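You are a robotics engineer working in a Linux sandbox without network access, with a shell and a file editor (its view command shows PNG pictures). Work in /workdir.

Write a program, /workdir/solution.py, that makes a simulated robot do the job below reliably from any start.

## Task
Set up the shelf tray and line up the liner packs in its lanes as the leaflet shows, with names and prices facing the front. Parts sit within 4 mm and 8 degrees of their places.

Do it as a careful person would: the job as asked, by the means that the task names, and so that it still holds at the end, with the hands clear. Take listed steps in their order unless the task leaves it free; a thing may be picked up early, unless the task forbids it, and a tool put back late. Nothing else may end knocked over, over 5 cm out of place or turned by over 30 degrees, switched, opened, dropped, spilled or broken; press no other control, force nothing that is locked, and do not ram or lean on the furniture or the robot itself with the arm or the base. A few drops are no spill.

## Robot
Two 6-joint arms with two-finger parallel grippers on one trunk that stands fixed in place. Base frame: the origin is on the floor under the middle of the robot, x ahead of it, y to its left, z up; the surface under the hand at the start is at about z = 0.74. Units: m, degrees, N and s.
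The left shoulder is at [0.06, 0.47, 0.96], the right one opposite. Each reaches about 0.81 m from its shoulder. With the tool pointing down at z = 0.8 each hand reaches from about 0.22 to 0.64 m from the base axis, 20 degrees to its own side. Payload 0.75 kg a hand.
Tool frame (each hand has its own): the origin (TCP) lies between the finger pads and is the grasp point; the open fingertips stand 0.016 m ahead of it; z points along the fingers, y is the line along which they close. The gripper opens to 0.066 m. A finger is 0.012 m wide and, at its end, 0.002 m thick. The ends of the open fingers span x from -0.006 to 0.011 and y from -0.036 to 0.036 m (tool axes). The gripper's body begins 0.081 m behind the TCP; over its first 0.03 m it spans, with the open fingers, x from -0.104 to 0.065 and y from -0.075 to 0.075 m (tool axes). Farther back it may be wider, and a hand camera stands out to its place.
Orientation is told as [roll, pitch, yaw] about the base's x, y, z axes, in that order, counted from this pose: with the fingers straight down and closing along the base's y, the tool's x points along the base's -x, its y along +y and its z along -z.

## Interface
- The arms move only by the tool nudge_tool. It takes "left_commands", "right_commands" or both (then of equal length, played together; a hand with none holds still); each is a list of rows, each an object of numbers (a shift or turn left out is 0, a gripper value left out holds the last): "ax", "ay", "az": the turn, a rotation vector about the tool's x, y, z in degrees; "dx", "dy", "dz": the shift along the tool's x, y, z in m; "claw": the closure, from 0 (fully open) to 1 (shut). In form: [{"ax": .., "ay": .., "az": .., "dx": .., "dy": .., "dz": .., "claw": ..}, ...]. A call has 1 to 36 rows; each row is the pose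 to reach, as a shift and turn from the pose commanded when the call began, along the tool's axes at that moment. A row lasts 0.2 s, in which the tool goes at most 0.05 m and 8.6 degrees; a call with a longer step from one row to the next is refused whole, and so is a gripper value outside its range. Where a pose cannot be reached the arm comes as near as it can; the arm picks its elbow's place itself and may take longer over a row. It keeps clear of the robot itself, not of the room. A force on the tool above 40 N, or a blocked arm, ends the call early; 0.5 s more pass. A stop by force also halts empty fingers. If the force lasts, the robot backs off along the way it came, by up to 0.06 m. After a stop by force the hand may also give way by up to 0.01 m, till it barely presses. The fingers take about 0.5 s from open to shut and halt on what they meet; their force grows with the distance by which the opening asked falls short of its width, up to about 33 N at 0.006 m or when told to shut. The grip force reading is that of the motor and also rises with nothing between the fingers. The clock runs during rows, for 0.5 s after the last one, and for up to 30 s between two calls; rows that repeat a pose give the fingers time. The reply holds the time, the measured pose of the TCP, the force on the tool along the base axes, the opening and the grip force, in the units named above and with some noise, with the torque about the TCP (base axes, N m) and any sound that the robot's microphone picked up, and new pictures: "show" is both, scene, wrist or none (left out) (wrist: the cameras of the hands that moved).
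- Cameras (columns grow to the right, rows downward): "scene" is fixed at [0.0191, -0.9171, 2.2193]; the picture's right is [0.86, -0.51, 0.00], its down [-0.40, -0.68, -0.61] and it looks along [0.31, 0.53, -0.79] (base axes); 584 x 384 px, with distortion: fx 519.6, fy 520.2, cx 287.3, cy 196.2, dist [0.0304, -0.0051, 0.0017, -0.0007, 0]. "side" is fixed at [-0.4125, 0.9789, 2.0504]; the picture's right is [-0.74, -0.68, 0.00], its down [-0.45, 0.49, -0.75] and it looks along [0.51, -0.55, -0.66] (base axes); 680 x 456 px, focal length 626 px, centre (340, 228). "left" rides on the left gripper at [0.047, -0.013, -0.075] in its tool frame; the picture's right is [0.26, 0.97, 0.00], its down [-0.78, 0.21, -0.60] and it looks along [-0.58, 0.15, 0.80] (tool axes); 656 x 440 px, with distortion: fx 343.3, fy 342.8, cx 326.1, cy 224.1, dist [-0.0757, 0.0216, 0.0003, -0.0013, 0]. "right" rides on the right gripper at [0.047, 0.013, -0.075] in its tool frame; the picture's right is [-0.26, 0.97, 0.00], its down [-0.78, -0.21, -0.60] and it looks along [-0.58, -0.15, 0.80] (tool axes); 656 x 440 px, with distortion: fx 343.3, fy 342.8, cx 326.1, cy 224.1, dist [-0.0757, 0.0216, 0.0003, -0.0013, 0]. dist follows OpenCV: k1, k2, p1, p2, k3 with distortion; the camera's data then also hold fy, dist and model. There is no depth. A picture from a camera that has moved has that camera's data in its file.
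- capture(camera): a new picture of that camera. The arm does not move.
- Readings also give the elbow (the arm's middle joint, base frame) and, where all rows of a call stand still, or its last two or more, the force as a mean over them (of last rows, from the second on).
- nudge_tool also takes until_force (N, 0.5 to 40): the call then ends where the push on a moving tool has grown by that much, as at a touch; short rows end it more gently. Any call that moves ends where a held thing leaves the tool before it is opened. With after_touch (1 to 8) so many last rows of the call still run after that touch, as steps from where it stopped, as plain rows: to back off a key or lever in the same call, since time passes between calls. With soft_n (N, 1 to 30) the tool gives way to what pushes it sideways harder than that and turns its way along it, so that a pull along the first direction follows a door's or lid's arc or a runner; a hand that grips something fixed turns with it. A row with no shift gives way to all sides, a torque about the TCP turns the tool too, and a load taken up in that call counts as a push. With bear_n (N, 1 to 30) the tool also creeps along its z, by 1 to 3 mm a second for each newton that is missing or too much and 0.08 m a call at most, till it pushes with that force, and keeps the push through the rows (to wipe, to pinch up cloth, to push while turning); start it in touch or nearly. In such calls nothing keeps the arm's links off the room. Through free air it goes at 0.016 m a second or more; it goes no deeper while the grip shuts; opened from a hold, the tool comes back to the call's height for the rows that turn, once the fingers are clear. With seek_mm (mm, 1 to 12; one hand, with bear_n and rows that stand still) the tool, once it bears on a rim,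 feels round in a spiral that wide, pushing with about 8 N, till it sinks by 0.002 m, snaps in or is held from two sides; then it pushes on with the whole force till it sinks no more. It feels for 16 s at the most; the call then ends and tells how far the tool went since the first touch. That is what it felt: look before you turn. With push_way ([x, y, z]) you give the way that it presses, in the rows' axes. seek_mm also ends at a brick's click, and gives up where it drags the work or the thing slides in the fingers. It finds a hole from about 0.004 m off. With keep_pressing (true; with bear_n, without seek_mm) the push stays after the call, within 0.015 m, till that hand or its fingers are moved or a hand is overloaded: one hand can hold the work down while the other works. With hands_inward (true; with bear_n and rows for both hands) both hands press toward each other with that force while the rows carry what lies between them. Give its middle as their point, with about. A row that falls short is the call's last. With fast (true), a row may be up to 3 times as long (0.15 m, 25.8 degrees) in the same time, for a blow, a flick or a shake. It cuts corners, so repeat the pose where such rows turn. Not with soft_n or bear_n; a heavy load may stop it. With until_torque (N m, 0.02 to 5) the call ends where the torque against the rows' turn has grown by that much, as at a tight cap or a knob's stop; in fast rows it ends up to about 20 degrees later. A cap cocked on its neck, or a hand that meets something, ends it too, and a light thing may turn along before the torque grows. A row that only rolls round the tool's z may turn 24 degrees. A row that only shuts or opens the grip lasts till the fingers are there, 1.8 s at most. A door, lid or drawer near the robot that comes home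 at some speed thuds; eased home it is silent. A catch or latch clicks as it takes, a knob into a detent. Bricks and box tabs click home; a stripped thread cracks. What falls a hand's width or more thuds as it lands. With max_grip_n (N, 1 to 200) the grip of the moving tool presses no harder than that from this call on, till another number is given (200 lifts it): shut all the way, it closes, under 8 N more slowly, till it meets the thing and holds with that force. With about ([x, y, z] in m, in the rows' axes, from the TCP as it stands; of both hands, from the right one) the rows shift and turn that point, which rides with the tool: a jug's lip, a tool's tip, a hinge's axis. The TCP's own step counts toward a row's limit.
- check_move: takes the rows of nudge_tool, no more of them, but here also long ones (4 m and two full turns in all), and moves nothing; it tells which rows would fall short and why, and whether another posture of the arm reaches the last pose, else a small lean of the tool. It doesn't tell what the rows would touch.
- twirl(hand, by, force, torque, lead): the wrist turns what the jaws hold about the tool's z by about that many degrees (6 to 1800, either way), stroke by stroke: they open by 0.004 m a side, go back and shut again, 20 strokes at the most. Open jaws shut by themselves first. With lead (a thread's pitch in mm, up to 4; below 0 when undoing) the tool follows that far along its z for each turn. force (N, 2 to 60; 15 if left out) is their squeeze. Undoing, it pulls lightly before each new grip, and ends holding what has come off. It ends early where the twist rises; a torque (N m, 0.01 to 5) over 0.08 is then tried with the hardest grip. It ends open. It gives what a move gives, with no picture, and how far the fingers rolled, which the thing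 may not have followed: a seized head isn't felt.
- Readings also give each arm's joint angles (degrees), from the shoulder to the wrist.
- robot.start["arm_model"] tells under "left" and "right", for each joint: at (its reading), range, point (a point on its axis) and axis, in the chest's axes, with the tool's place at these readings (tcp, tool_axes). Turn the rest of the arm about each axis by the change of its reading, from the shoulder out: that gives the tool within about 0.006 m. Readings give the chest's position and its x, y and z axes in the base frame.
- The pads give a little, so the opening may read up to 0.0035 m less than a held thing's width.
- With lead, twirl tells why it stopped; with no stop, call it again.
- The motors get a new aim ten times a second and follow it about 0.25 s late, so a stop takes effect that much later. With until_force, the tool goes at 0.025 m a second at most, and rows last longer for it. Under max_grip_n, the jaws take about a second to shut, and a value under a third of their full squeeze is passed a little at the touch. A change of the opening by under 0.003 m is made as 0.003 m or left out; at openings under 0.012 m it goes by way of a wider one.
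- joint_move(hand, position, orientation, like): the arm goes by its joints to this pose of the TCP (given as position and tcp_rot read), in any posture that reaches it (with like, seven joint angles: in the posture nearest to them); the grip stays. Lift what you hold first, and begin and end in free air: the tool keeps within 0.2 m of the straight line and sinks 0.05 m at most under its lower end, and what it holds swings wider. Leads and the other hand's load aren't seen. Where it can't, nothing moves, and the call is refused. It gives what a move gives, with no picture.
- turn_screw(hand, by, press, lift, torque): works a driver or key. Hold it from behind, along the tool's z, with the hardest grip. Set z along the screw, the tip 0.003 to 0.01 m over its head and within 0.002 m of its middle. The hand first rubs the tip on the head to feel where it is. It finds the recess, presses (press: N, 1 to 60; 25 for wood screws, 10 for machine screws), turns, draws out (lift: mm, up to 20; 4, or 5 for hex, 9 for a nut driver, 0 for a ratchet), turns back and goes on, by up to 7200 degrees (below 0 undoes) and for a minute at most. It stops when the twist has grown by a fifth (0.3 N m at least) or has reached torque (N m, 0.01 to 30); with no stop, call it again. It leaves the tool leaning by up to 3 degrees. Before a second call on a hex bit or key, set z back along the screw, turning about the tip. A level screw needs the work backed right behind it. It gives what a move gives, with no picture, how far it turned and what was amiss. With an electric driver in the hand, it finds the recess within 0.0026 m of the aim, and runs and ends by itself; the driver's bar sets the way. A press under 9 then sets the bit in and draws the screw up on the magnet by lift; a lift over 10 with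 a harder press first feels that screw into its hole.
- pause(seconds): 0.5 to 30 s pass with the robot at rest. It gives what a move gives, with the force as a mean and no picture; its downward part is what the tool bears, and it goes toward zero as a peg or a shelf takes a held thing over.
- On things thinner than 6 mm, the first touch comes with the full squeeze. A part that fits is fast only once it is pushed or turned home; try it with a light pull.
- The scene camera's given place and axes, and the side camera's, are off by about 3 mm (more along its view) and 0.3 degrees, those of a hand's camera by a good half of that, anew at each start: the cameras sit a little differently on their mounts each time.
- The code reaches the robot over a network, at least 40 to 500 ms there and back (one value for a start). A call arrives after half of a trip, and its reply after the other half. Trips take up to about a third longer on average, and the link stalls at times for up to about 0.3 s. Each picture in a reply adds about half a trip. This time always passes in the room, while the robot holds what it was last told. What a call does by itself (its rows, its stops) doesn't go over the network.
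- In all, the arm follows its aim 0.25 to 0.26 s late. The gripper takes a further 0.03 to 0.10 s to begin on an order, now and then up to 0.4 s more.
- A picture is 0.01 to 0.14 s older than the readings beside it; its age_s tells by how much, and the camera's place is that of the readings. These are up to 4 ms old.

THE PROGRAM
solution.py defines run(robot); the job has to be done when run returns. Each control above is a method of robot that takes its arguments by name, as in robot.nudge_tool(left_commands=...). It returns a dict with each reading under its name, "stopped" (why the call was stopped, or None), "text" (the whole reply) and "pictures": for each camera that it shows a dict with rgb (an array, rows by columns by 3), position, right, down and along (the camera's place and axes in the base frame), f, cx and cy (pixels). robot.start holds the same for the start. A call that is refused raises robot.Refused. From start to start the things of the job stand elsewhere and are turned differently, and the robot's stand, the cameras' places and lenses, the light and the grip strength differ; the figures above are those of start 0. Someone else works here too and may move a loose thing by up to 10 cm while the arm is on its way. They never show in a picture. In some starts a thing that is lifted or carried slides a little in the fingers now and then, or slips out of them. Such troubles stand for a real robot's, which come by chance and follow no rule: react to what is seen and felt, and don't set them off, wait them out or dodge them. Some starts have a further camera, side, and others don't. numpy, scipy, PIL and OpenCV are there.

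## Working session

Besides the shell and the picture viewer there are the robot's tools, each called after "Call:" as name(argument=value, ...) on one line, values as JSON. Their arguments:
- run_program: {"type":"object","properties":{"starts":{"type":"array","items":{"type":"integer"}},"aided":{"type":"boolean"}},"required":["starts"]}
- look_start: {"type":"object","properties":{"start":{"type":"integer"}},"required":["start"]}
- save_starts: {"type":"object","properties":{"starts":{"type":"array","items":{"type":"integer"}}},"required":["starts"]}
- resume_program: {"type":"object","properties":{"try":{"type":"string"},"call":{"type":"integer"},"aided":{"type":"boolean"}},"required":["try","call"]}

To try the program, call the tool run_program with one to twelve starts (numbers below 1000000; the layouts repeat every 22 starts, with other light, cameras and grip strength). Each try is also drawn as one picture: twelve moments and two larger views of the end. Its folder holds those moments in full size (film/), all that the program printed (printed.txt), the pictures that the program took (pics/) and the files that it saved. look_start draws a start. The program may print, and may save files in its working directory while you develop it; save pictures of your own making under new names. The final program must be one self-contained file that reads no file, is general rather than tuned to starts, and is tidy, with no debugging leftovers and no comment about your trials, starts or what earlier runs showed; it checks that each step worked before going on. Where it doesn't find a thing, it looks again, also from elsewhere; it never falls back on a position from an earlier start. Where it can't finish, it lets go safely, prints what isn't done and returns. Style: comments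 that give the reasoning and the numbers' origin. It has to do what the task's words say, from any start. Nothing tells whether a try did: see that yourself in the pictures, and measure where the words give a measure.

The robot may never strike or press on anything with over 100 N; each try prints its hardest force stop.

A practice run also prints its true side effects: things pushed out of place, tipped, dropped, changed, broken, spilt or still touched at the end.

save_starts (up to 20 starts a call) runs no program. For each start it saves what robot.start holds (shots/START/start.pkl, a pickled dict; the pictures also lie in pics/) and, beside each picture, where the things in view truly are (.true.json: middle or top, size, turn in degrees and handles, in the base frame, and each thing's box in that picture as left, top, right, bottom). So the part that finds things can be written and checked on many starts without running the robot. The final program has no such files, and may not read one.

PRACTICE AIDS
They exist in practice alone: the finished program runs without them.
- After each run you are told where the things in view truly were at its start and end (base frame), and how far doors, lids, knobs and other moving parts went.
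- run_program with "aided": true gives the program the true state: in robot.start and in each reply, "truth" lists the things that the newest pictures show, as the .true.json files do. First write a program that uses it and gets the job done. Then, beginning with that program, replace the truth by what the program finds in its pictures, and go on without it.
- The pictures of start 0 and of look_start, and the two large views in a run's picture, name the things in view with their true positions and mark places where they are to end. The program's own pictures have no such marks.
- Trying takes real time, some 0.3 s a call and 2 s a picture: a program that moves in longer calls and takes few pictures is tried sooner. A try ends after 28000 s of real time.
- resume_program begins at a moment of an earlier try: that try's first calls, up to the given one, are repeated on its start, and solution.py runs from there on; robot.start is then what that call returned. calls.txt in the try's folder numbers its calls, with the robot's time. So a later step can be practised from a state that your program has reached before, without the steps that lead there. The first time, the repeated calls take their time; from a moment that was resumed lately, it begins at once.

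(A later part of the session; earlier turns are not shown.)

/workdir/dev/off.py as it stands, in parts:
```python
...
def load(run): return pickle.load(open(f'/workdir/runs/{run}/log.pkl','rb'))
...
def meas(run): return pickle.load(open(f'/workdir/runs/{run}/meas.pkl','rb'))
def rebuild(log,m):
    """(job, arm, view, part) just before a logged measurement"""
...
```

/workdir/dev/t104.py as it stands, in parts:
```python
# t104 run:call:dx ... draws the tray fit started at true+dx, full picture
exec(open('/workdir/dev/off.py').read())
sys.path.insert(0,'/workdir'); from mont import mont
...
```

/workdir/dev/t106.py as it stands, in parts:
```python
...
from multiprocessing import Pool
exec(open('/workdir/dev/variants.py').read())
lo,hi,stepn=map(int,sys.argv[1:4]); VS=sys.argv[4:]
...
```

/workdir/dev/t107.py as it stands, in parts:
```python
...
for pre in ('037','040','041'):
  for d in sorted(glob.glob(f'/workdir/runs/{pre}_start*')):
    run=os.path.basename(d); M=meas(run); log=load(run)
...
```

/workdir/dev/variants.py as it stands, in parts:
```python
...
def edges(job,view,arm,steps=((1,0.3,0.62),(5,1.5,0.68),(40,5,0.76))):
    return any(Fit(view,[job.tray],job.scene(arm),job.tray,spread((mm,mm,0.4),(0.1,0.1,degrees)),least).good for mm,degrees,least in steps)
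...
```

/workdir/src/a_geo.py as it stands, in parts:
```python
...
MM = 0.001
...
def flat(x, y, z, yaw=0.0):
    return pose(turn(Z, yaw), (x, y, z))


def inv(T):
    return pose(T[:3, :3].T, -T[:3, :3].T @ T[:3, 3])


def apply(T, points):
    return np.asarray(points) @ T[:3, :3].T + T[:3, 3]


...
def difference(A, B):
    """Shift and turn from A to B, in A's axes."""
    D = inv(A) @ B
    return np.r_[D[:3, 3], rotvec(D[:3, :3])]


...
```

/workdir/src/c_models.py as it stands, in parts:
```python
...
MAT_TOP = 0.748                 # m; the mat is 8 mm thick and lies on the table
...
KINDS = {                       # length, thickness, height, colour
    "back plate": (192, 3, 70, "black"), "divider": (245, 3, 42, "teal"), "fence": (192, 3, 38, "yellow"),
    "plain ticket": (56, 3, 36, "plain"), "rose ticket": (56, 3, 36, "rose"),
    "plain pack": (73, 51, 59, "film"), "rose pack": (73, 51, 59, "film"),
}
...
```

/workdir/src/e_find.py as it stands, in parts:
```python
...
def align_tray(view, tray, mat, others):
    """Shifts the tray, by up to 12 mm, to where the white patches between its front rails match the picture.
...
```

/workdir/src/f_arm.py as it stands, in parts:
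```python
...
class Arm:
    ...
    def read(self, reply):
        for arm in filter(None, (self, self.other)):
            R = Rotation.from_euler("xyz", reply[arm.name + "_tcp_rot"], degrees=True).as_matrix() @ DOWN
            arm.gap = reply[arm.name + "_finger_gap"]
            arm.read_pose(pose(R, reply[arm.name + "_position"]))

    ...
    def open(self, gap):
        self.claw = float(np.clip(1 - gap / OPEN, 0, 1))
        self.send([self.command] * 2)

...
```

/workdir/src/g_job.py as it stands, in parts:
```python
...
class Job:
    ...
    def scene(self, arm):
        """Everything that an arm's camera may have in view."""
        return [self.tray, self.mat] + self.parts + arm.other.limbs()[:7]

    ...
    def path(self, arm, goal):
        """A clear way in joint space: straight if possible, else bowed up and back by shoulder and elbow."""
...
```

Call:
run_program(starts=[70,71,72,73,74,75,76,78,79,80,81,82], aided=true)

```text
start 70: the program ran to its end; ended at 1892 s after 836 calls; force stops 0; side effects: none; picture: runs/043_start70/film.png
truly, at the start (base frame, m): lane divider middle [0.588, -0.11, 0.769], turned -90.0 degrees; lane divider middle [0.588, -0.16, 0.769], turned -90.0 degrees; lane divider middle [0.588, -0.21, 0.769], turned -90.0 degrees; tall back plate middle [0.588, -0.264, 0.783], turned 0.0 degrees; low front fence middle [0.588, -0.32, 0.767], turned 0.0 degrees; plain liner pack middle [0.658, 0.425, 0.778], turned -86.0 degrees; plain liner pack middle [0.632, 0.226, 0.778], turned -176.0 degrees; plain liner pack middle [0.568, 0.319, 0.778], turned -156.0 degrees; plain liner pack middle [0.434, 0.328, 0.778], turned -120.0 degrees; price ticket middle [0.418, -0.26, 0.766], turned -90.0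 degrees; rose liner pack middle [0.658, 0.32, 0.778], turned -96.0 degrees; rose liner pack middle [0.542, 0.444, 0.778], turned -37.0 degrees; rose liner pack middle [0.553, 0.215, 0.778], turned -91.0 degrees; rose liner pack middle [0.448, 0.215, 0.778], turned -96.0 degrees; price ticket middle [0.418, -0.15, 0.766], turned -90.0 degrees; shelf tray middle [0.55, 0.05, 0.757], turned -90.0 degrees
truly, at the end (base frame, m): lane divider middle [0.559, 0.051, 0.775], turned -90.0 degrees; lane divider middle [0.559, -0.038, 0.775], turned -90.0 degrees; lane divider middle [0.56, 0.138, 0.775], turned -90.0 degrees; tall back plate middle [0.689, 0.05, 0.789], turned 90.0 degrees; low front fence middle [0.431, 0.05, 0.773], turned 90.0 degrees; plain liner pack middle [0.471, 0.093, 0.784], turned -90.0 degrees; plain liner pack middle [0.531, 0.093, 0.784], turned -89.0 degrees; plain liner pack middle [0.588, 0.093, 0.784], turned -90.0 degrees; plain liner pack middle [0.649, 0.095, 0.784], turned -90.0 degrees; price ticket middle [0.416, 0.094, 0.772], turned -90.0 degrees; rose liner pack middle [0.473, 0.007, 0.784], turned -90.0 degrees; rose liner pack middle [0.53, 0.006, 0.784], turned -90.0 degrees; rose liner pack middle [0.647, 0.006, 0.784], turned -90.0 degrees; rose liner pack middle [0.591, 0.006, 0.784], turned -90.0 degrees; price ticket middle [0.415, 0.007, 0.772], turned -90.0 degrees; security tag middle [0.248, -0.64, 0.75], turned -110.0 degrees
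[281] FORGET plain pack[433,330,748,-120] 
All parts are in their places.
calls 836 time 1891.7 cpu 85

start 71: the program ran to its end; ended at 1924 s after 812 calls; force stops 0; side effects: none; picture: runs/043_start71/film.png
truly, at the start (base frame, m): lane divider middle [0.588, -0.11, 0.769], turned -90.0 degrees; lane divider middle [0.588, -0.16, 0.769], turned -90.0 degrees; lane divider middle [0.588, -0.21, 0.769], turned -90.0 degrees; tall back plate middle [0.588, -0.263, 0.783], turned 0.0 degrees; low front fence middle [0.588, -0.32, 0.767], turned 0.0 degrees; plain liner pack middle [0.658, 0.425, 0.778], turned -86.0 degrees; plain liner pack middle [0.64, 0.22, 0.778], turned 49.0 degrees; plain liner pack middle [0.553, 0.329, 0.778], turned -44.0 degrees; plain liner pack middle [0.448, 0.32, 0.778], turned -93.0 degrees; price ticket middle [0.418, -0.26, 0.766], turned -90.0 degrees; rose liner pack middle [0.675, 0.312, 0.778], turned -169.0 degrees; rose liner pack middle [0.553, 0.425, 0.778], turned -92.0 degrees; rose liner pack middle [0.553, 0.215, 0.778], turned -91.0 degrees; rose liner pack middle [0.448, 0.215, 0.778], turned -96.0 degrees; price ticket middle [0.418, -0.15, 0.766], turned -90.0 degrees; shelf tray middle [0.55, 0.05, 0.757], turned -90.0 degrees
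truly, at the end (base frame, m): lane divider middle [0.559, 0.137, 0.775], turned -90.0 degrees; lane divider middle [0.558, 0.05, 0.775], turned -90.0 degrees; lane divider middle [0.557, -0.038, 0.775], turned -90.0 degrees; tall back plate middle [0.687, 0.049, 0.789], turned 90.0 degrees; low front fence middle [0.43, 0.049, 0.773], turned 90.0 degrees; plain liner pack middle [0.529, 0.094, 0.784], turned -90.0 degrees; plain liner pack middle [0.47, 0.093, 0.784], turned -90.0 degrees; plain liner pack middle [0.586, 0.093, 0.784], turned -90.0 degrees; plain liner pack middle [0.646, 0.093, 0.784], turned -90.0 degrees; price ticket middle [0.414, 0.095, 0.772], turned -90.0 degrees; rose liner pack middle [0.47, 0.006, 0.784], turned -90.0 degrees; rose liner pack middle [0.587, 0.005, 0.784], turned -90.0 degrees; rose liner pack middle [0.53, 0.005, 0.784], turned -90.0 degrees; rose liner pack middle [0.646, 0.004, 0.784], turned -90.0 degrees; price ticket middle [0.414, 0.006, 0.772], turned -90.0 degrees; security tag middle [0.248, -0.64, 0.75], turned -110.0 degrees
All parts are in their places.
calls 812 time 1923.6 cpu 72

start 72: the program ran to its end; ended at 2222 s after 996 calls; force stops 0; side effects: none; picture: runs/043_start72/film.png
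truly, at the start (base frame, m): lane divider middle [0.588, -0.11, 0.769], turned -90.0 degrees; lane divider middle [0.588, -0.16, 0.769], turned -90.0 degrees; lane divider middle [0.588, -0.21, 0.769], turned -90.0 degrees; tall back plate middle [0.588, -0.264, 0.783], turned 0.0 degrees; low front fence middle [0.588, -0.32, 0.767], turned 0.0 degrees; plain liner pack middle [0.658, 0.425, 0.778], turned -86.0 degrees; plain liner pack middle [0.658, 0.215, 0.778], turned -86.0 degrees; plain liner pack middle [0.553, 0.32, 0.778], turned -90.0 degrees; plain liner pack middle [0.448, 0.32, 0.778], turned -93.0 degrees; price ticket middle [0.418, -0.26, 0.766], turned -90.0 degrees; rose liner pack middle [0.658, 0.32, 0.778], turned -96.0 degrees; rose liner pack middle [0.553, 0.425, 0.778], turned -92.0 degrees; rose liner pack middle [0.572, 0.226, 0.778], turned -149.0 degrees; rose liner pack middle [0.448, 0.215, 0.778], turned -96.0 degrees; price ticket middle [0.418, -0.15, 0.766], turned -90.0 degrees; shelf tray middle [0.55, 0.05, 0.757], turned -90.0 degrees
truly, at the end (base frame, m): lane divider middle [0.556, 0.05, 0.775], turned -90.0 degrees; lane divider middle [0.557, -0.038, 0.775], turned -90.0 degrees; lane divider middle [0.555, 0.139, 0.775], turned -90.0 degrees; tall back plate middle [0.685, 0.05, 0.789], turned 90.0 degrees; low front fence middle [0.428, 0.048, 0.773], turned 90.0 degrees; plain liner pack middle [0.527, 0.093, 0.784], turned -89.0 degrees; plain liner pack middle [0.469, 0.094, 0.784], turned -89.0 degrees; plain liner pack middle [0.644, 0.092, 0.784], turned -89.0 degrees; plain liner pack middle [0.586, 0.092, 0.784], turned -89.0 degrees; price ticket middle [0.412, 0.093, 0.772], turned -90.0 degrees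; rose liner pack middle [0.468, 0.004, 0.784], turned -89.0 degrees; rose liner pack middle [0.586, 0.006, 0.784], turned -90.0 degrees; rose liner pack middle [0.645, 0.006, 0.784], turned -89.0 degrees; rose liner pack middle [0.527, 0.004, 0.784], turned -89.0 degrees; price ticket middle [0.412, 0.005, 0.772], turned -90.0 degrees; security tag middle [0.248, -0.64, 0.75], turned -110.0 degrees
[463] FREE HANDS after Stuck("the plain pack doesn't go down")
All parts are in their places.
calls 996 time 2222.0 cpu 83

start 73: the program ran to its end; ended at 2061 s after 883 calls; force stops 2, the hardest at 40 N; side effects: none; picture: runs/043_start73/film.png
truly, at the start (base frame, m): lane divider middle [0.588, -0.11, 0.769], turned -90.0 degrees; lane divider middle [0.588, -0.16, 0.769], turned -90.0 degrees; lane divider middle [0.588, -0.21, 0.769], turned -90.0 degrees; tall back plate middle [0.588, -0.264, 0.783], turned 0.0 degrees; low front fence middle [0.588, -0.32, 0.767], turned 0.0 degrees; plain liner pack middle [0.658, 0.425, 0.778], turned -86.0 degrees; plain liner pack middle [0.645, 0.198, 0.778], turned 9.0 degrees; plain liner pack middle [0.553, 0.32, 0.778], turned -90.0 degrees; plain liner pack middle [0.448, 0.32, 0.778], turned -93.0 degrees; price ticket middle [0.418, -0.26, 0.766], turned -90.0 degrees; rose liner pack middle [0.658, 0.32, 0.778], turned -96.0 degrees; rose liner pack middle [0.55, 0.444, 0.778], turned 5.0 degrees; rose liner pack middle [0.553, 0.215, 0.778], turned -91.0 degrees; rose liner pack middle [0.448, 0.215, 0.778], turned -96.0 degrees; price ticket middle [0.418, -0.15, 0.766], turned -90.0 degrees; shelf tray middle [0.55, 0.05, 0.757], turned -90.0 degrees
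truly, at the end (base frame, m): lane divider middle [0.557, 0.139, 0.775], turned -90.0 degrees; lane divider middle [0.557, 0.051, 0.775], turned -90.0 degrees; lane divider middle [0.556, -0.037, 0.775], turned -90.0 degrees; tall back plate middle [0.686, 0.05, 0.789], turned 90.0 degrees; low front fence middle [0.429, 0.05, 0.773], turned 90.0 degrees; plain liner pack middle [0.469, 0.096, 0.784], turned -90.0 degrees; plain liner pack middle [0.527, 0.094, 0.784], turned -90.0 degrees; plain liner pack middle [0.645, 0.094, 0.784], turned -90.0 degrees; plain liner pack middle [0.587, 0.095, 0.784], turned -90.0 degrees; price ticket middle [0.414, 0.096, 0.772], turned -90.0 degrees; rose liner pack middle [0.469, 0.008, 0.784], turned -90.0 degrees; rose liner pack middle [0.528, 0.007, 0.784], turned -90.0 degrees; rose liner pack middle [0.646, 0.006, 0.784], turned -90.0 degrees; rose liner pack middle [0.588, 0.005, 0.784], turned -90.0 degrees; price ticket middle [0.413, 0.006, 0.772], turned -90.0 degrees; security tag middle [0.248, -0.64, 0.75], turned -110.0 degrees
[246] !! stopped: stopped in row 10 (right hand): the force on the tool passed its limit at 40 N (the readings are from after th
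[824] !! stopped: stopped in row 9 (right hand): the force on the tool passed its limit at 40 N (the readings are from after the
All parts are in their places.
calls 883 time 2060.6 cpu 81

start 74: the program ran to its end; ended at 1946 s after 813 calls; force stops 0; side effects: none; picture: runs/043_start74/film.png
truly, at the start (base frame, m): lane divider middle [0.588, -0.11, 0.769], turned -90.0 degrees; lane divider middle [0.588, -0.16, 0.769], turned -90.0 degrees; lane divider middle [0.588, -0.21, 0.769], turned -90.0 degrees; tall back plate middle [0.588, -0.264, 0.783], turned 0.0 degrees; low front fence middle [0.588, -0.32, 0.767], turned 0.0 degrees; plain liner pack middle [0.657, 0.414, 0.778], turned -101.0 degrees; plain liner pack middle [0.658, 0.215, 0.778], turned -86.0 degrees; plain liner pack middle [0.54, 0.328, 0.778], turned 13.0 degrees; plain liner pack middle [0.448, 0.32, 0.778], turned -93.0 degrees; price ticket middle [0.418, -0.26, 0.766], turned -90.0 degrees; rose liner pack middle [0.658, 0.32, 0.778], turned -96.0 degrees; rose liner pack middle [0.553, 0.425, 0.778], turned -92.0 degrees; rose liner pack middle [0.553, 0.215, 0.778], turned -91.0 degrees; rose liner pack middle [0.448, 0.215, 0.778], turned -96.0 degrees; price ticket middle [0.418, -0.15, 0.766], turned -90.0 degrees; shelf tray middle [0.55, 0.05, 0.757], turned -90.0 degrees
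truly, at the end (base frame, m): lane divider middle [0.558, 0.05, 0.775], turned -90.0 degrees; lane divider middle [0.558, -0.038, 0.775], turned -90.0 degrees; lane divider middle [0.559, 0.138, 0.775], turned -90.0 degrees; tall back plate middle [0.688, 0.049, 0.789], turned 90.0 degrees; low front fence middle [0.431, 0.049, 0.773], turned 90.0 degrees; plain liner pack middle [0.529, 0.094, 0.784], turned -90.0 degrees; plain liner pack middle [0.471, 0.095, 0.784], turned -90.0 degrees; plain liner pack middle [0.589, 0.093, 0.784], turned -90.0 degrees; plain liner pack middle [0.647, 0.093, 0.784], turned -89.0 degrees; price ticket middle [0.415, 0.094, 0.772], turned -90.0 degrees; rose liner pack middle [0.472, 0.005, 0.784], turned -89.0 degrees; rose liner pack middle [0.646, 0.004, 0.784], turned -89.0 degrees; rose liner pack middle [0.53, 0.007, 0.784], turned -90.0 degrees; rose liner pack middle [0.588, 0.005, 0.784], turned -90.0 degrees; price ticket middle [0.415, 0.006, 0.772], turned -90.0 degrees; security tag middle [0.248, -0.64, 0.75], turned -110.0 degrees
All parts are in their places.
calls 813 time 1945.6 cpu 76

start 75: the program ran to its end; ended at 1893 s after 829 calls; force stops 0; side effects: none; picture: runs/043_start75/film.png
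truly, at the start (base frame, m): lane divider middle [0.588, -0.11, 0.769], turned -90.0 degrees; lane divider middle [0.588, -0.16, 0.769], turned -90.0 degrees; lane divider middle [0.588, -0.21, 0.769], turned -90.0 degrees; tall back plate middle [0.588, -0.264, 0.783], turned 0.0 degrees; low front fence middle [0.588, -0.32, 0.767], turned 0.0 degrees; plain liner pack middle [0.658, 0.425, 0.778], turned -86.0 degrees; plain liner pack middle [0.633, 0.197, 0.778], turned -174.0 degrees; plain liner pack middle [0.553, 0.32, 0.778], turned -90.0 degrees; plain liner pack middle [0.448, 0.32, 0.778], turned -93.0 degrees; price ticket middle [0.418, -0.26, 0.766], turned -90.0 degrees; rose liner pack middle [0.647, 0.301, 0.778], turned -177.0 degrees; rose liner pack middle [0.553, 0.425, 0.778], turned -92.0 degrees; rose liner pack middle [0.553, 0.215, 0.778], turned -91.0 degrees; rose liner pack middle [0.448, 0.215, 0.778], turned -96.0 degrees; price ticket middle [0.418, -0.15, 0.766], turned -90.0 degrees; shelf tray middle [0.55, 0.05, 0.757], turned -90.0 degrees
truly, at the end (base frame, m): lane divider middle [0.556, -0.04, 0.775], turned -90.0 degrees; lane divider middle [0.556, 0.05, 0.775], turned -90.0 degrees; lane divider middle [0.557, 0.139, 0.775], turned -90.0 degrees; tall back plate middle [0.686, 0.049, 0.789], turned 90.0 degrees; low front fence middle [0.429, 0.049, 0.773], turned 90.0 degrees; plain liner pack middle [0.468, 0.092, 0.784], turned -89.0 degrees; plain liner pack middle [0.528, 0.093, 0.784], turned -90.0 degrees; plain liner pack middle [0.647, 0.094, 0.784], turned -90.0 degrees; plain liner pack middle [0.588, 0.094, 0.784], turned -90.0 degrees; price ticket middle [0.413, 0.094, 0.772], turned -90.0 degrees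; rose liner pack middle [0.469, 0.004, 0.784], turned -90.0 degrees; rose liner pack middle [0.646, 0.005, 0.784], turned -90.0 degrees; rose liner pack middle [0.528, 0.005, 0.784], turned -90.0 degrees; rose liner pack middle [0.586, 0.006, 0.784], turned -90.0 degrees; price ticket middle [0.413, 0.006, 0.772], turned -90.0 degrees; security tag middle [0.248, -0.64, 0.75], turned -110.0 degrees
[342] FORGET plain pack[448,323,748,-94] 
All parts are in their places.
calls 829 time 1893.2 cpu 87

start 76: the program ran to its end; ended at 1832 s after 811 calls; force stops 0; side effects: none; picture: runs/043_start76/film.png
truly, at the start (base frame, m): lane divider middle [0.588, -0.11, 0.769], turned -90.0 degrees; lane divider middle [0.588, -0.16, 0.769], turned -90.0 degrees; lane divider middle [0.588, -0.21, 0.769], turned -90.0 degrees; tall back plate middle [0.588, -0.263, 0.783], turned 0.0 degrees; low front fence middle [0.588, -0.32, 0.767], turned 0.0 degrees; plain liner pack middle [0.658, 0.425, 0.778], turned -86.0 degrees; plain liner pack middle [0.658, 0.215, 0.778], turned -86.0 degrees; plain liner pack middle [0.562, 0.307, 0.778], turned -103.0 degrees; plain liner pack middle [0.432, 0.328, 0.778], turned -132.0 degrees; price ticket middle [0.418, -0.26, 0.766], turned -90.0 degrees; rose liner pack middle [0.658, 0.32, 0.778], turned -96.0 degrees; rose liner pack middle [0.553, 0.425, 0.778], turned -92.0 degrees; rose liner pack middle [0.553, 0.215, 0.778], turned -91.0 degrees; rose liner pack middle [0.466, 0.226, 0.778], turned 121.0 degrees; price ticket middle [0.418, -0.15, 0.766], turned -90.0 degrees; shelf tray middle [0.55, 0.05, 0.757], turned -90.0 degrees
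truly, at the end (base frame, m): lane divider middle [0.558, -0.037, 0.775], turned -90.0 degrees; lane divider middle [0.558, 0.051, 0.775], turned -90.0 degrees; lane divider middle [0.559, 0.139, 0.775], turned -90.0 degrees; tall back plate middle [0.687, 0.05, 0.789], turned 90.0 degrees; low front fence middle [0.43, 0.05, 0.773], turned 90.0 degrees; plain liner pack middle [0.53, 0.094, 0.784], turned -89.0 degrees; plain liner pack middle [0.469, 0.096, 0.784], turned -90.0 degrees; plain liner pack middle [0.588, 0.095, 0.784], turned -90.0 degrees; plain liner pack middle [0.647, 0.095, 0.784], turned -90.0 degrees; price ticket middle [0.414, 0.095, 0.772], turned -90.0 degrees; rose liner pack middle [0.471, 0.009, 0.784], turned -90.0 degrees; rose liner pack middle [0.645, 0.007, 0.784], turned -90.0 degrees; rose liner pack middle [0.528, 0.006, 0.784], turned -90.0 degrees; rose liner pack middle [0.587, 0.006, 0.784], turned -90.0 degrees; price ticket middle [0.414, 0.008, 0.772], turned -90.0 degrees; security tag middle [0.248, -0.64, 0.75], turned -110.0 degrees
[291] FORGET plain pack[568,312,748,-103] 
All parts are in their places.
calls 811 time 1831.5 cpu 77

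start 78: the program ran to its end; ended at 1681 s after 737 calls; force stops 0; side effects: none; picture: runs/043_start78/film.png
truly, at the start (base frame, m): lane divider middle [0.588, -0.11, 0.769], turned -90.0 degrees; lane divider middle [0.588, -0.16, 0.769], turned -90.0 degrees; lane divider middle [0.588, -0.21, 0.769], turned -90.0 degrees; tall back plate middle [0.588, -0.264, 0.783], turned 0.0 degrees; low front fence middle [0.588, -0.32, 0.767], turned 0.0 degrees; plain liner pack middle [0.658, 0.425, 0.778], turned -86.0 degrees; plain liner pack middle [0.658, 0.215, 0.778], turned -86.0 degrees; plain liner pack middle [0.553, 0.32, 0.778], turned -90.0 degrees; plain liner pack middle [0.448, 0.32, 0.778], turned -93.0 degrees; price ticket middle [0.418, -0.26, 0.766], turned -90.0 degrees; rose liner pack middle [0.658, 0.32, 0.778], turned -96.0 degrees; rose liner pack middle [0.563, 0.443, 0.778], turned -48.0 degrees; rose liner pack middle [0.553, 0.215, 0.778], turned -91.0 degrees; rose liner pack middle [0.448, 0.215, 0.778], turned -96.0 degrees; price ticket middle [0.418, -0.15, 0.766], turned -90.0 degrees; shelf tray middle [0.55, 0.05, 0.757], turned -90.0 degrees
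truly, at the end (base frame, m): lane divider middle [0.558, 0.137, 0.775], turned -90.0 degrees; lane divider middle [0.559, 0.049, 0.775], turned -90.0 degrees; lane divider middle [0.558, -0.039, 0.775], turned -90.0 degrees; tall back plate middle [0.687, 0.048, 0.789], turned 90.0 degrees; low front fence middle [0.43, 0.049, 0.773], turned 90.0 degrees; plain liner pack middle [0.529, 0.092, 0.784], turned -90.0 degrees; plain liner pack middle [0.47, 0.094, 0.784], turned -90.0 degrees; plain liner pack middle [0.647, 0.092, 0.784], turned -90.0 degrees; plain liner pack middle [0.588, 0.091, 0.784], turned -90.0 degrees; price ticket middle [0.415, 0.094, 0.772], turned -90.0 degrees; rose liner pack middle [0.471, 0.007, 0.784], turned -90.0 degrees; rose liner pack middle [0.529, 0.004, 0.784], turned -90.0 degrees; rose liner pack middle [0.646, 0.003, 0.784], turned -90.0 degrees; rose liner pack middle [0.587, 0.004, 0.784], turned -90.0 degrees; price ticket middle [0.414, 0.006, 0.772], turned -90.0 degrees; security tag middle [0.248, -0.64, 0.75], turned -110.0 degrees
All parts are in their places.
calls 737 time 1680.7 cpu 68

start 79: the program ran to its end; ended at 1865 s after 795 calls; force stops 0; side effects: none; picture: runs/043_start79/film.png
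truly, at the start (base frame, m): lane divider middle [0.588, -0.11, 0.769], turned -90.0 degrees; lane divider middle [0.588, -0.16, 0.769], turned -90.0 degrees; lane divider middle [0.588, -0.21, 0.769], turned -90.0 degrees; tall back plate middle [0.588, -0.264, 0.783], turned 0.0 degrees; low front fence middle [0.588, -0.32, 0.767], turned 0.0 degrees; plain liner pack middle [0.658, 0.425, 0.778], turned -86.0 degrees; plain liner pack middle [0.643, 0.215, 0.778], turned 58.0 degrees; plain liner pack middle [0.553, 0.32, 0.778], turned -90.0 degrees; plain liner pack middle [0.448, 0.32, 0.778], turned -93.0 degrees; price ticket middle [0.418, -0.26, 0.766], turned -90.0 degrees; rose liner pack middle [0.658, 0.32, 0.778], turned -96.0 degrees; rose liner pack middle [0.549, 0.443, 0.778], turned 172.0 degrees; rose liner pack middle [0.553, 0.215, 0.778], turned -91.0 degrees; rose liner pack middle [0.448, 0.215, 0.778], turned -96.0 degrees; price ticket middle [0.418, -0.15, 0.766], turned -90.0 degrees; shelf tray middle [0.55, 0.05, 0.757], turned -90.0 degrees
truly, at the end (base frame, m): lane divider middle [0.557, 0.049, 0.775], turned -90.0 degrees; lane divider middle [0.558, 0.137, 0.775], turned -90.0 degrees; lane divider middle [0.557, -0.039, 0.775], turned -90.0 degrees; tall back plate middle [0.687, 0.048, 0.789], turned 90.0 degrees; low front fence middle [0.43, 0.049, 0.773], turned 90.0 degrees; plain liner pack middle [0.528, 0.094, 0.784], turned -90.0 degrees; plain liner pack middle [0.471, 0.094, 0.784], turned -90.0 degrees; plain liner pack middle [0.647, 0.093, 0.784], turned -90.0 degrees; plain liner pack middle [0.587, 0.094, 0.784], turned -90.0 degrees; price ticket middle [0.414, 0.093, 0.772], turned -90.0 degrees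; rose liner pack middle [0.471, 0.006, 0.784], turned -90.0 degrees; rose liner pack middle [0.528, 0.006, 0.784], turned -90.0 degrees; rose liner pack middle [0.586, 0.005, 0.784], turned -90.0 degrees; rose liner pack middle [0.645, 0.004, 0.784], turned -90.0 degrees; price ticket middle [0.414, 0.006, 0.772], turned -90.0 degrees; security tag middle [0.248, -0.64, 0.75], turned -110.0 degrees
All parts are in their places.
calls 795 time 1864.8 cpu 66

start 80: the program ran to its end; ended at 2046 s after 803 calls; force stops 0; side effects: none; picture: runs/043_start80/film.png
truly, at the start (base frame, m): lane divider middle [0.588, -0.11, 0.769], turned -90.0 degrees; lane divider middle [0.588, -0.16, 0.769], turned -90.0 degrees; lane divider middle [0.588, -0.21, 0.769], turned -90.0 degrees; tall back plate middle [0.588, -0.264, 0.783], turned 0.0 degrees; low front fence middle [0.588, -0.32, 0.767], turned 0.0 degrees; plain liner pack middle [0.658, 0.425, 0.778], turned -86.0 degrees; plain liner pack middle [0.658, 0.215, 0.778], turned -86.0 degrees; plain liner pack middle [0.553, 0.32, 0.778], turned -90.0 degrees; plain liner pack middle [0.448, 0.32, 0.778], turned -93.0 degrees; price ticket middle [0.418, -0.26, 0.766], turned -90.0 degrees; rose liner pack middle [0.639, 0.338, 0.778], turned -174.0 degrees; rose liner pack middle [0.553, 0.425, 0.778], turned -92.0 degrees; rose liner pack middle [0.543, 0.198, 0.778], turned 169.0 degrees; rose liner pack middle [0.448, 0.215, 0.778], turned -96.0 degrees; price ticket middle [0.418, -0.15, 0.766], turned -90.0 degrees; shelf tray middle [0.55, 0.05, 0.757], turned -90.0 degrees
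truly, at the end (base frame, m): lane divider middle [0.557, 0.051, 0.775], turned -90.0 degrees; lane divider middle [0.558, -0.039, 0.775], turned -90.0 degrees; lane divider middle [0.557, 0.138, 0.775], turned -90.0 degrees; tall back plate middle [0.687, 0.05, 0.789], turned 90.0 degrees; low front fence middle [0.43, 0.05, 0.773], turned 90.0 degrees; plain liner pack middle [0.53, 0.094, 0.784], turned -90.0 degrees; plain liner pack middle [0.47, 0.095, 0.784], turned -89.0 degrees; plain liner pack middle [0.588, 0.095, 0.784], turned -90.0 degrees; plain liner pack middle [0.645, 0.094, 0.784], turned -90.0 degrees; price ticket middle [0.414, 0.095, 0.772], turned -90.0 degrees; rose liner pack middle [0.469, 0.006, 0.784], turned -90.0 degrees; rose liner pack middle [0.645, 0.006, 0.784], turned -90.0 degrees; rose liner pack middle [0.53, 0.008, 0.784], turned -90.0 degrees; rose liner pack middle [0.587, 0.006, 0.784], turned -90.0 degrees; price ticket middle [0.413, 0.007, 0.772], turned -90.0 degrees; security tag middle [0.248, -0.64, 0.75], turned -110.0 degrees
All parts are in their places.
calls 803 time 2046.1 cpu 74

start 81: the program ran to its end; ended at 2205 s after 967 calls; force stops 0; side effects: none; picture: runs/043_start81/film.png
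truly, at the start (base frame, m): lane divider middle [0.588, -0.11, 0.769], turned -90.0 degrees; lane divider middle [0.588, -0.16, 0.769], turned -90.0 degrees; lane divider middle [0.588, -0.21, 0.769], turned -90.0 degrees; tall back plate middle [0.588, -0.264, 0.783], turned 0.0 degrees; low front fence middle [0.588, -0.32, 0.767], turned 0.0 degrees; plain liner pack middle [0.658, 0.425, 0.778], turned -86.0 degrees; plain liner pack middle [0.658, 0.215, 0.778], turned -86.0 degrees; plain liner pack middle [0.553, 0.32, 0.778], turned -90.0 degrees; plain liner pack middle [0.448, 0.32, 0.778], turned -93.0 degrees; price ticket middle [0.418, -0.26, 0.766], turned -90.0 degrees; rose liner pack middle [0.658, 0.32, 0.778], turned -96.0 degrees; rose liner pack middle [0.553, 0.425, 0.778], turned -92.0 degrees; rose liner pack middle [0.572, 0.224, 0.778], turned 176.0 degrees; rose liner pack middle [0.448, 0.215, 0.778], turned -96.0 degrees; price ticket middle [0.418, -0.15, 0.766], turned -90.0 degrees; shelf tray middle [0.55, 0.05, 0.757], turned -90.0 degrees
truly, at the end (base frame, m): lane divider middle [0.559, 0.049, 0.775], turned -90.0 degrees; lane divider middle [0.559, -0.039, 0.775], turned -90.0 degrees; lane divider middle [0.559, 0.136, 0.775], turned -90.0 degrees; tall back plate middle [0.688, 0.05, 0.789], turned 90.0 degrees; low front fence middle [0.431, 0.048, 0.773], turned 90.0 degrees; plain liner pack middle [0.529, 0.092, 0.784], turned -90.0 degrees; plain liner pack middle [0.471, 0.093, 0.784], turned -89.0 degrees; plain liner pack middle [0.648, 0.093, 0.784], turned -89.0 degrees; plain liner pack middle [0.587, 0.094, 0.784], turned -90.0 degrees; price ticket middle [0.415, 0.092, 0.772], turned -90.0 degrees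; rose liner pack middle [0.471, 0.005, 0.784], turned -89.0 degrees; rose liner pack middle [0.648, 0.006, 0.784], turned -90.0 degrees; rose liner pack middle [0.587, 0.004, 0.784], turned -89.0 degrees; rose liner pack middle [0.53, 0.004, 0.784], turned -90.0 degrees; price ticket middle [0.415, 0.003, 0.772], turned -90.0 degrees; security tag middle [0.248, -0.64, 0.75], turned -110.0 degrees
[287] FREE HANDS after Stuck("the right arm doesn't reach")
[306] FORGET plain pack[448,317,748,-93] 
[368] !! stopped: stopped in row 6 (left hand): the held thing left the tool; the commanded pose is now the measured one
[368] FORGET plain pack[487,367,827,-91] held
[730] !! stopped: stopped in row 6 (left hand): the held thing left the tool; the commanded pose is now the measured one
[730] FORGET rose pack[660,319,828,-97] held
All parts are in their places.
calls 967 time 2204.9 cpu 97

start 82: the program ran to its end; ended at 2178 s after 821 calls; force stops 0; side effects: none; picture: runs/043_start82/film.png
truly, at the start (base frame, m): lane divider middle [0.588, -0.11, 0.769], turned -90.0 degrees; lane divider middle [0.588, -0.16, 0.769], turned -90.0 degrees; lane divider middle [0.588, -0.21, 0.769], turned -90.0 degrees; tall back plate middle [0.588, -0.264, 0.783], turned 0.0 degrees; low front fence middle [0.588, -0.32, 0.767], turned 0.0 degrees; plain liner pack middle [0.658, 0.425, 0.778], turned -86.0 degrees; plain liner pack middle [0.658, 0.215, 0.778], turned -86.0 degrees; plain liner pack middle [0.535, 0.329, 0.778], turned 11.0 degrees; plain liner pack middle [0.448, 0.32, 0.778], turned -93.0 degrees; price ticket middle [0.418, -0.26, 0.766], turned -90.0 degrees; rose liner pack middle [0.658, 0.32, 0.778], turned -96.0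 degrees; rose liner pack middle [0.553, 0.425, 0.778], turned -92.0 degrees; rose liner pack middle [0.551, 0.241, 0.778], turned -7.0 degrees; rose liner pack middle [0.447, 0.226, 0.778], turned -104.0 degrees; price ticket middle [0.418, -0.15, 0.766], turned -90.0 degrees; shelf tray middle [0.55, 0.05, 0.757], turned -90.0 degrees
truly, at the end (base frame, m): lane divider middle [0.558, 0.137, 0.775], turned -90.0 degrees; lane divider middle [0.558, 0.049, 0.775], turned -90.0 degrees; lane divider middle [0.557, -0.041, 0.775], turned -90.0 degrees; tall back plate middle [0.687, 0.048, 0.789], turned 90.0 degrees; low front fence middle [0.43, 0.048, 0.773], turned 90.0 degrees; plain liner pack middle [0.529, 0.092, 0.784], turned -89.0 degrees; plain liner pack middle [0.469, 0.094, 0.784], turned -89.0 degrees; plain liner pack middle [0.587, 0.092, 0.784], turned -89.0 degrees; plain liner pack middle [0.645, 0.092, 0.784], turned -89.0 degrees; price ticket middle [0.414, 0.093, 0.772], turned -90.0 degrees; rose liner pack middle [0.469, 0.006, 0.784], turned -90.0 degrees; rose liner pack middle [0.646, 0.004, 0.784], turned -90.0 degrees; rose liner pack middle [0.529, 0.004, 0.784], turned -90.0 degrees; rose liner pack middle [0.587, 0.004, 0.784], turned -90.0 degrees; price ticket middle [0.414, 0.006, 0.772], turned -90.0 degrees; security tag middle [0.248, -0.64, 0.75], turned -110.0 degrees
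All parts are in their places.
calls 821 time 2177.7 cpu 82
```

```bash
cd /workdir && cat dev/t95.py && python3 dev/t95.py 043 && python3 dev/t101.py 043 | cut -c1-230
```

```text
import re,sys,glob,numpy as np
np.set_printoptions(precision=1,suppress=True,linewidth=200)
def nums(s): return np.array(re.findall(r'-?\d+\.?\d*',s),float)
for f in sum([sorted(glob.glob(f'/workdir/runs/{a}*/say.txt')) for a in sys.argv[1:]],[]):
    L=open(f).read().split('\n')
    rows=[(int(m[1]),m[2],nums(m[3]),nums(m[4])) for l in L if (m:=re.match(r'\[(\d+)\] INSPECT (.*?) (?:True|False) \[(.*?)\] TRUE \[(.*?)\]',l))]
    calls=sorted({r[0] for r in rows})
    if len(calls)<2: continue
    first=[r for r in rows if r[0]==calls[0] and 'pack' in r[1]]; last=[r for r in rows if r[0]==calls[-1]]
    n=lambda R,k:np.array([np.linalg.norm(r[k][:2]) for r in R])
    P=[r for r in last if 'pack' in r[1]]; O=[r for r in last if 'pack' not in r[1]]
    print(f.split('/')[3],len(calls),'first meas max %.1f true %.1f'%(n(first,2).max(),n(first,3).max()),'| last meas max %.1f true'%n(P,2).max(),n(P,3),'plates %.1f'%n(O,3).max())
043_start70 2 first meas max 2.1 true 2.2 | last meas max 2.3 true [0.8 2.2 1.3 1.3 2.  1.2 0.6 2. ] plates 1.4
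043_start71 2 first meas max 1.4 true 2.7 | last meas max 2.1 true [1.  1.8 0.9 0.6 1.3 0.8 1.4 1.3] plates 2.0
043_start72 3 first meas max 3.3 true 3.0 | last meas max 3.0 true [2.3 1.4 0.6 1.  1.6 1.4 1.  0.9] plates 2.6
043_start73 2 first meas max 1.8 true 1.9 | last meas max 1.7 true [1.6 0.3 1.3 1.  0.8 2.2 0.4 1.3] plates 2.2
043_start74 2 first meas max 2.1 true 2.7 | last meas max 2.9 true [1.6 1.2 0.6 1.  2.7 1.1 1.3 1.8] plates 2.2
043_start75 2 first meas max 1.6 true 2.9 | last meas max 2.6 true [1.  1.2 1.3 2.2 0.8 0.8 0.9 1.9] plates 2.2
043_start76 2 first meas max 2.4 true 3.6 | last meas max 3.0 true [1.  0.8 1.3 1.6 3.  2.  1.8 2.3] plates 2.1
043_start78 2 first meas max 1.7 true 2.3 | last meas max 2.0 true [1.6 2.3 1.3 0.9 2.7 2.  1.  2.3] plates 2.1
043_start79 2 first meas max 2.2 true 2.2 | last meas max 2.1 true [1.  2.  1.8 1.  3.1 2.8 2.  1.3] plates 2.1
043_start80 2 first meas max 2.1 true 2.2 | last meas max 2.8 true [2.3 0.3 1.8 0.6 2.2 1.1 1.8 0.9] plates 2.2
043_start81 2 first meas max 1.8 true 2.5 | last meas max 2.3 true [0.2 2.  1.3 0.6 1.2 2.  0.9 0.6] plates 2.2
043_start82 2 first meas max 1.6 true 2.3 | last meas max 1.8 true [3.2 2.2 1.3 1.6 2.2 2.  1.  1.8] plates 2.6
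('divider', False) 135 mean [ 0.3 -0.4 -0.6] sd [0.7 0.9 0.4] |x|>2: 0 [('04381', 267, -2.0), ('04376', 194, 1.7), ('04376', 188, 1.7)]
('divider', True) 100 mean [ 0.2 -0.3 -0.2] sd [0.8 0.7 0.9] |x|>2: 2 [('04372', 183, 2.3), ('04382', 167, -2.1), ('04373', 247, -1.9)]
('fence', 'held', 'behind') 16 mean [-0.2 -0.1 -0.3] sd [0.5 0.6 0.4] |x|>2: 0 [('04374', 720, -1.0), ('04381', 845, -0.9), ('04382', 709, 0.8)]
('fence', 'held', 'front') 8 mean [-0.8  0.9  0.3] sd [0.3 1.1 1.8] |x|>2: 0 [('04379', 680, -1.1), ('04380', 684, -1.0), ('04379', 673, -1.0)]
('fence', 'in', 'behind') 8 mean [-1.8 -0.5 -0.4] sd [0.2 0.7 0.1] |x|>2: 2 [('04378', 654, -2.1), ('04374', 731, -2.0), ('04381', 856, -1.9)]
('fence', 'in', 'front') 17 mean [-0.4  0.4 -0.8] sd [0.6 0.5 0.4] |x|>2: 0 [('04379', 684, -1.7), ('04376', 695, -0.8), ('04371', 807, -0.8)]
('pack', 'check', 'filling') 374 mean [ 0.   0.3 -1.2] sd [0.7 0.6 0.6] |x|>2: 0 [('04374', 289, 1.8), ('04374', 684, -1.7), ('04371', 470, 1.6)]
('pack', 'check', 'full') 99 mean [ 0.3  0.3 -1.3] sd [1.6 0.6 0.4] |x|>2: 8 [('04375', 804, 11.5), ('04371', 797, 6.7), ('04374', 792, -3.5)]
('pack', 'grasp', 'filling') 36 mean [-0.2  0.4 -1.3] sd [0.7 0.7 0.6] |x|>2: 0 [('04373', 693, -1.7), ('04373', 697, -1.7), ('04381', 513, 1.2)]
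('pack', 'put', 'held') 70 mean [ 0.6 -0.4 -0.8] sd [0.8 1.5 0.8] |x|>2: 2 [('04370', 608, 3.0), ('04376', 594, 2.3), ('04370', 427, 2.0)]
('plate', 'held', 'behind') 24 mean [-0.5 -0.3 -0.3] sd [0.9 0.7 1.4] |x|>2: 1 [('04378', 104, -2.3), ('04375', 112, -1.8), ('04381', 103, -1.6)]
('plate', 'in', 'behind') 41 mean [-0.9 -0.6 -1. ] sd [0.6 1.  0.5] |x|>2: 3 [('04376', 140, -2.3), ('04373', 129, -2.2), ('04372', 110, -2.2)]
('plate', 'in', 'front') 18 mean [-0.1 -0.8 -1. ] sd [0.9 1.5 0.4] |x|>2: 0 [('04376', 145, -1.7), ('04372', 115, -1.6), ('04380', 123, 1.6)]
('ticket', 'held', 'front') 36 mean [-0.  -0.7  0.1] sd [0.6 0.8 0.8] |x|>2: 0 [('04381', 929, -1.4), ('04381', 871, -1.4), ('04372', 936, 1.1)]
('ticket', 'in', 'behind') 3 mean [-0.8 -0.7 -1. ] sd [0.1 0.4 0.3] |x|>2: 0 [('04372', 913, -0.9), ('04379', 716, -0.8), ('04380', 723, -0.7)]
('ticket', 'in', 'front') 80 mean [-0.2 -0.3 -0.7] sd [0.6 0.7 0.3] |x|>2: 0 [('04375', 828, -2.0), ('04376', 810, -1.7), ('04380', 802, -1.6)]
```

View /workdir/runs/043_start81/film.png

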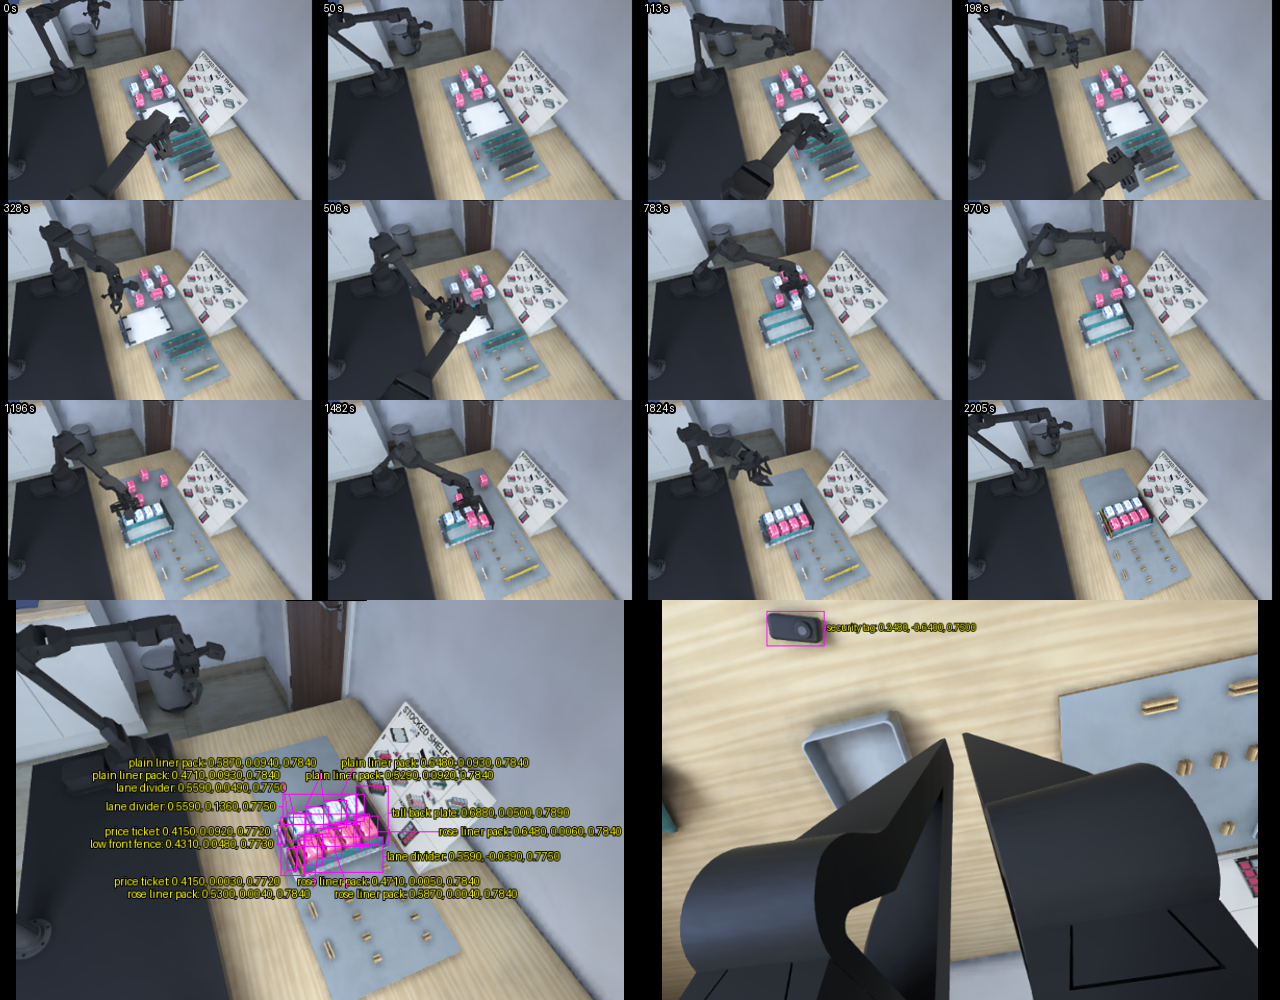

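```bash
cd /workdir && cat > dev/t108.py <<'E'
# outliers of pack measurements in the full tray, with the area match
exec(open('/workdir/dev/off.py').read())
import sys,glob,os
exec(open('/workdir/dev/variants.py').read())
for pre in sys.argv[1:]:
  for d in sorted(glob.glob(f'/workdir/runs/{pre}_start*')):
    run=os.path.basename(d); M=meas(run); log=load(run)
    for a,m in zip(M,M[1:]):
        if a['part'] is not None or m['part'] is None or not m['ok'] or a['call']!=m['call']: continue
        b=m['before']; kind,T,tag,_=b['parts'][m['part']]; npl=sum(p is not None for p in b['places'])
        if tag!='tray' or not kind.endswith('pack'): continue
        k=max(k for k in range(m['call']+1) if log[k][0]=='capture'); truth=log[k][2]['truth']
        tt=next((t for t in truth if 'tray' in t['name']),None)
        if not tt: continue
        TT=inv(flat(*tt['centre'][:2],MAT_TOP,tt['yaw']+90)); L=[apply(TT,np.array(t['centre'])) for t in truth if kind.split()[-1] in t['name']]
        c=apply(inv(m['tray'])@m['T'],KINDS[kind][2]*MM/2*Z); e=min((c-l for l in L),key=np.linalg.norm)/MM
        if abs(e[0])<2: continue
        job,arm,view,_=rebuild(log,a); T0=job.tray.T; align_tray(view,job.tray,job.mat,job.scene(arm)[2:]); al=difference(T0,job.tray.T)[:2]/MM
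        job.tray.T=T0; ok0=edges(job,view,arm); v0=difference(T0,job.tray.T)[:2]/MM
        print(run,m['call'],kind,npl,'tray ok',a['ok'],'err',e[:2],'moved',difference(T0,m['tray'])[:2]/MM,'align',al,'v0',ok0,v0)
E
python3 dev/t108.py 043; python3 dev/t104.py 043_start75:804:0 043_start71:797:0 043_start74:792:0
```

```text
043_start71 797 rose pack 15 tray ok True err [6.7 0.4] moved [-7.   0.4] align [-7.  0.] v0 True [-0.3  0.3]
043_start72 983 rose pack 15 tray ok True err [ 2.2 -1.4] moved [-1.9  0.1] align [-2.  0.] v0 True [-0.3  0. ]
043_start74 790 plain pack 15 tray ok True err [-3.1  1.7] moved [ 3.5 -0.1] align [3.5 1. ] v0 True [ 0.6 -0.1]
043_start74 792 plain pack 15 tray ok True err [-3.5  1.2] moved [ 0.  -0.1] align [0. 0.] v0 True [ 0.  -0.1]
043_start75 804 plain pack 15 tray ok True err [11.5  0.1] moved [-12.    0.4] align [-12.  -1.] v0 True [-0.   0.4]
043_start79 780 rose pack 15 tray ok True err [ 2.3 -0.4] moved [-1.7  0.4] align [-2.  0.] v0 True [-0.6  0.4]
043_start79 782 rose pack 15 tray ok False err [2.7 0.2] moved [0. 0.] align [2. 0.] v0 False [0. 0.]
043_start80 784 plain pack 15 tray ok True err [-3.   0.4] moved [2.5 0.3] align [2.5 1. ] v0 True [-0.4  0.2]
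```

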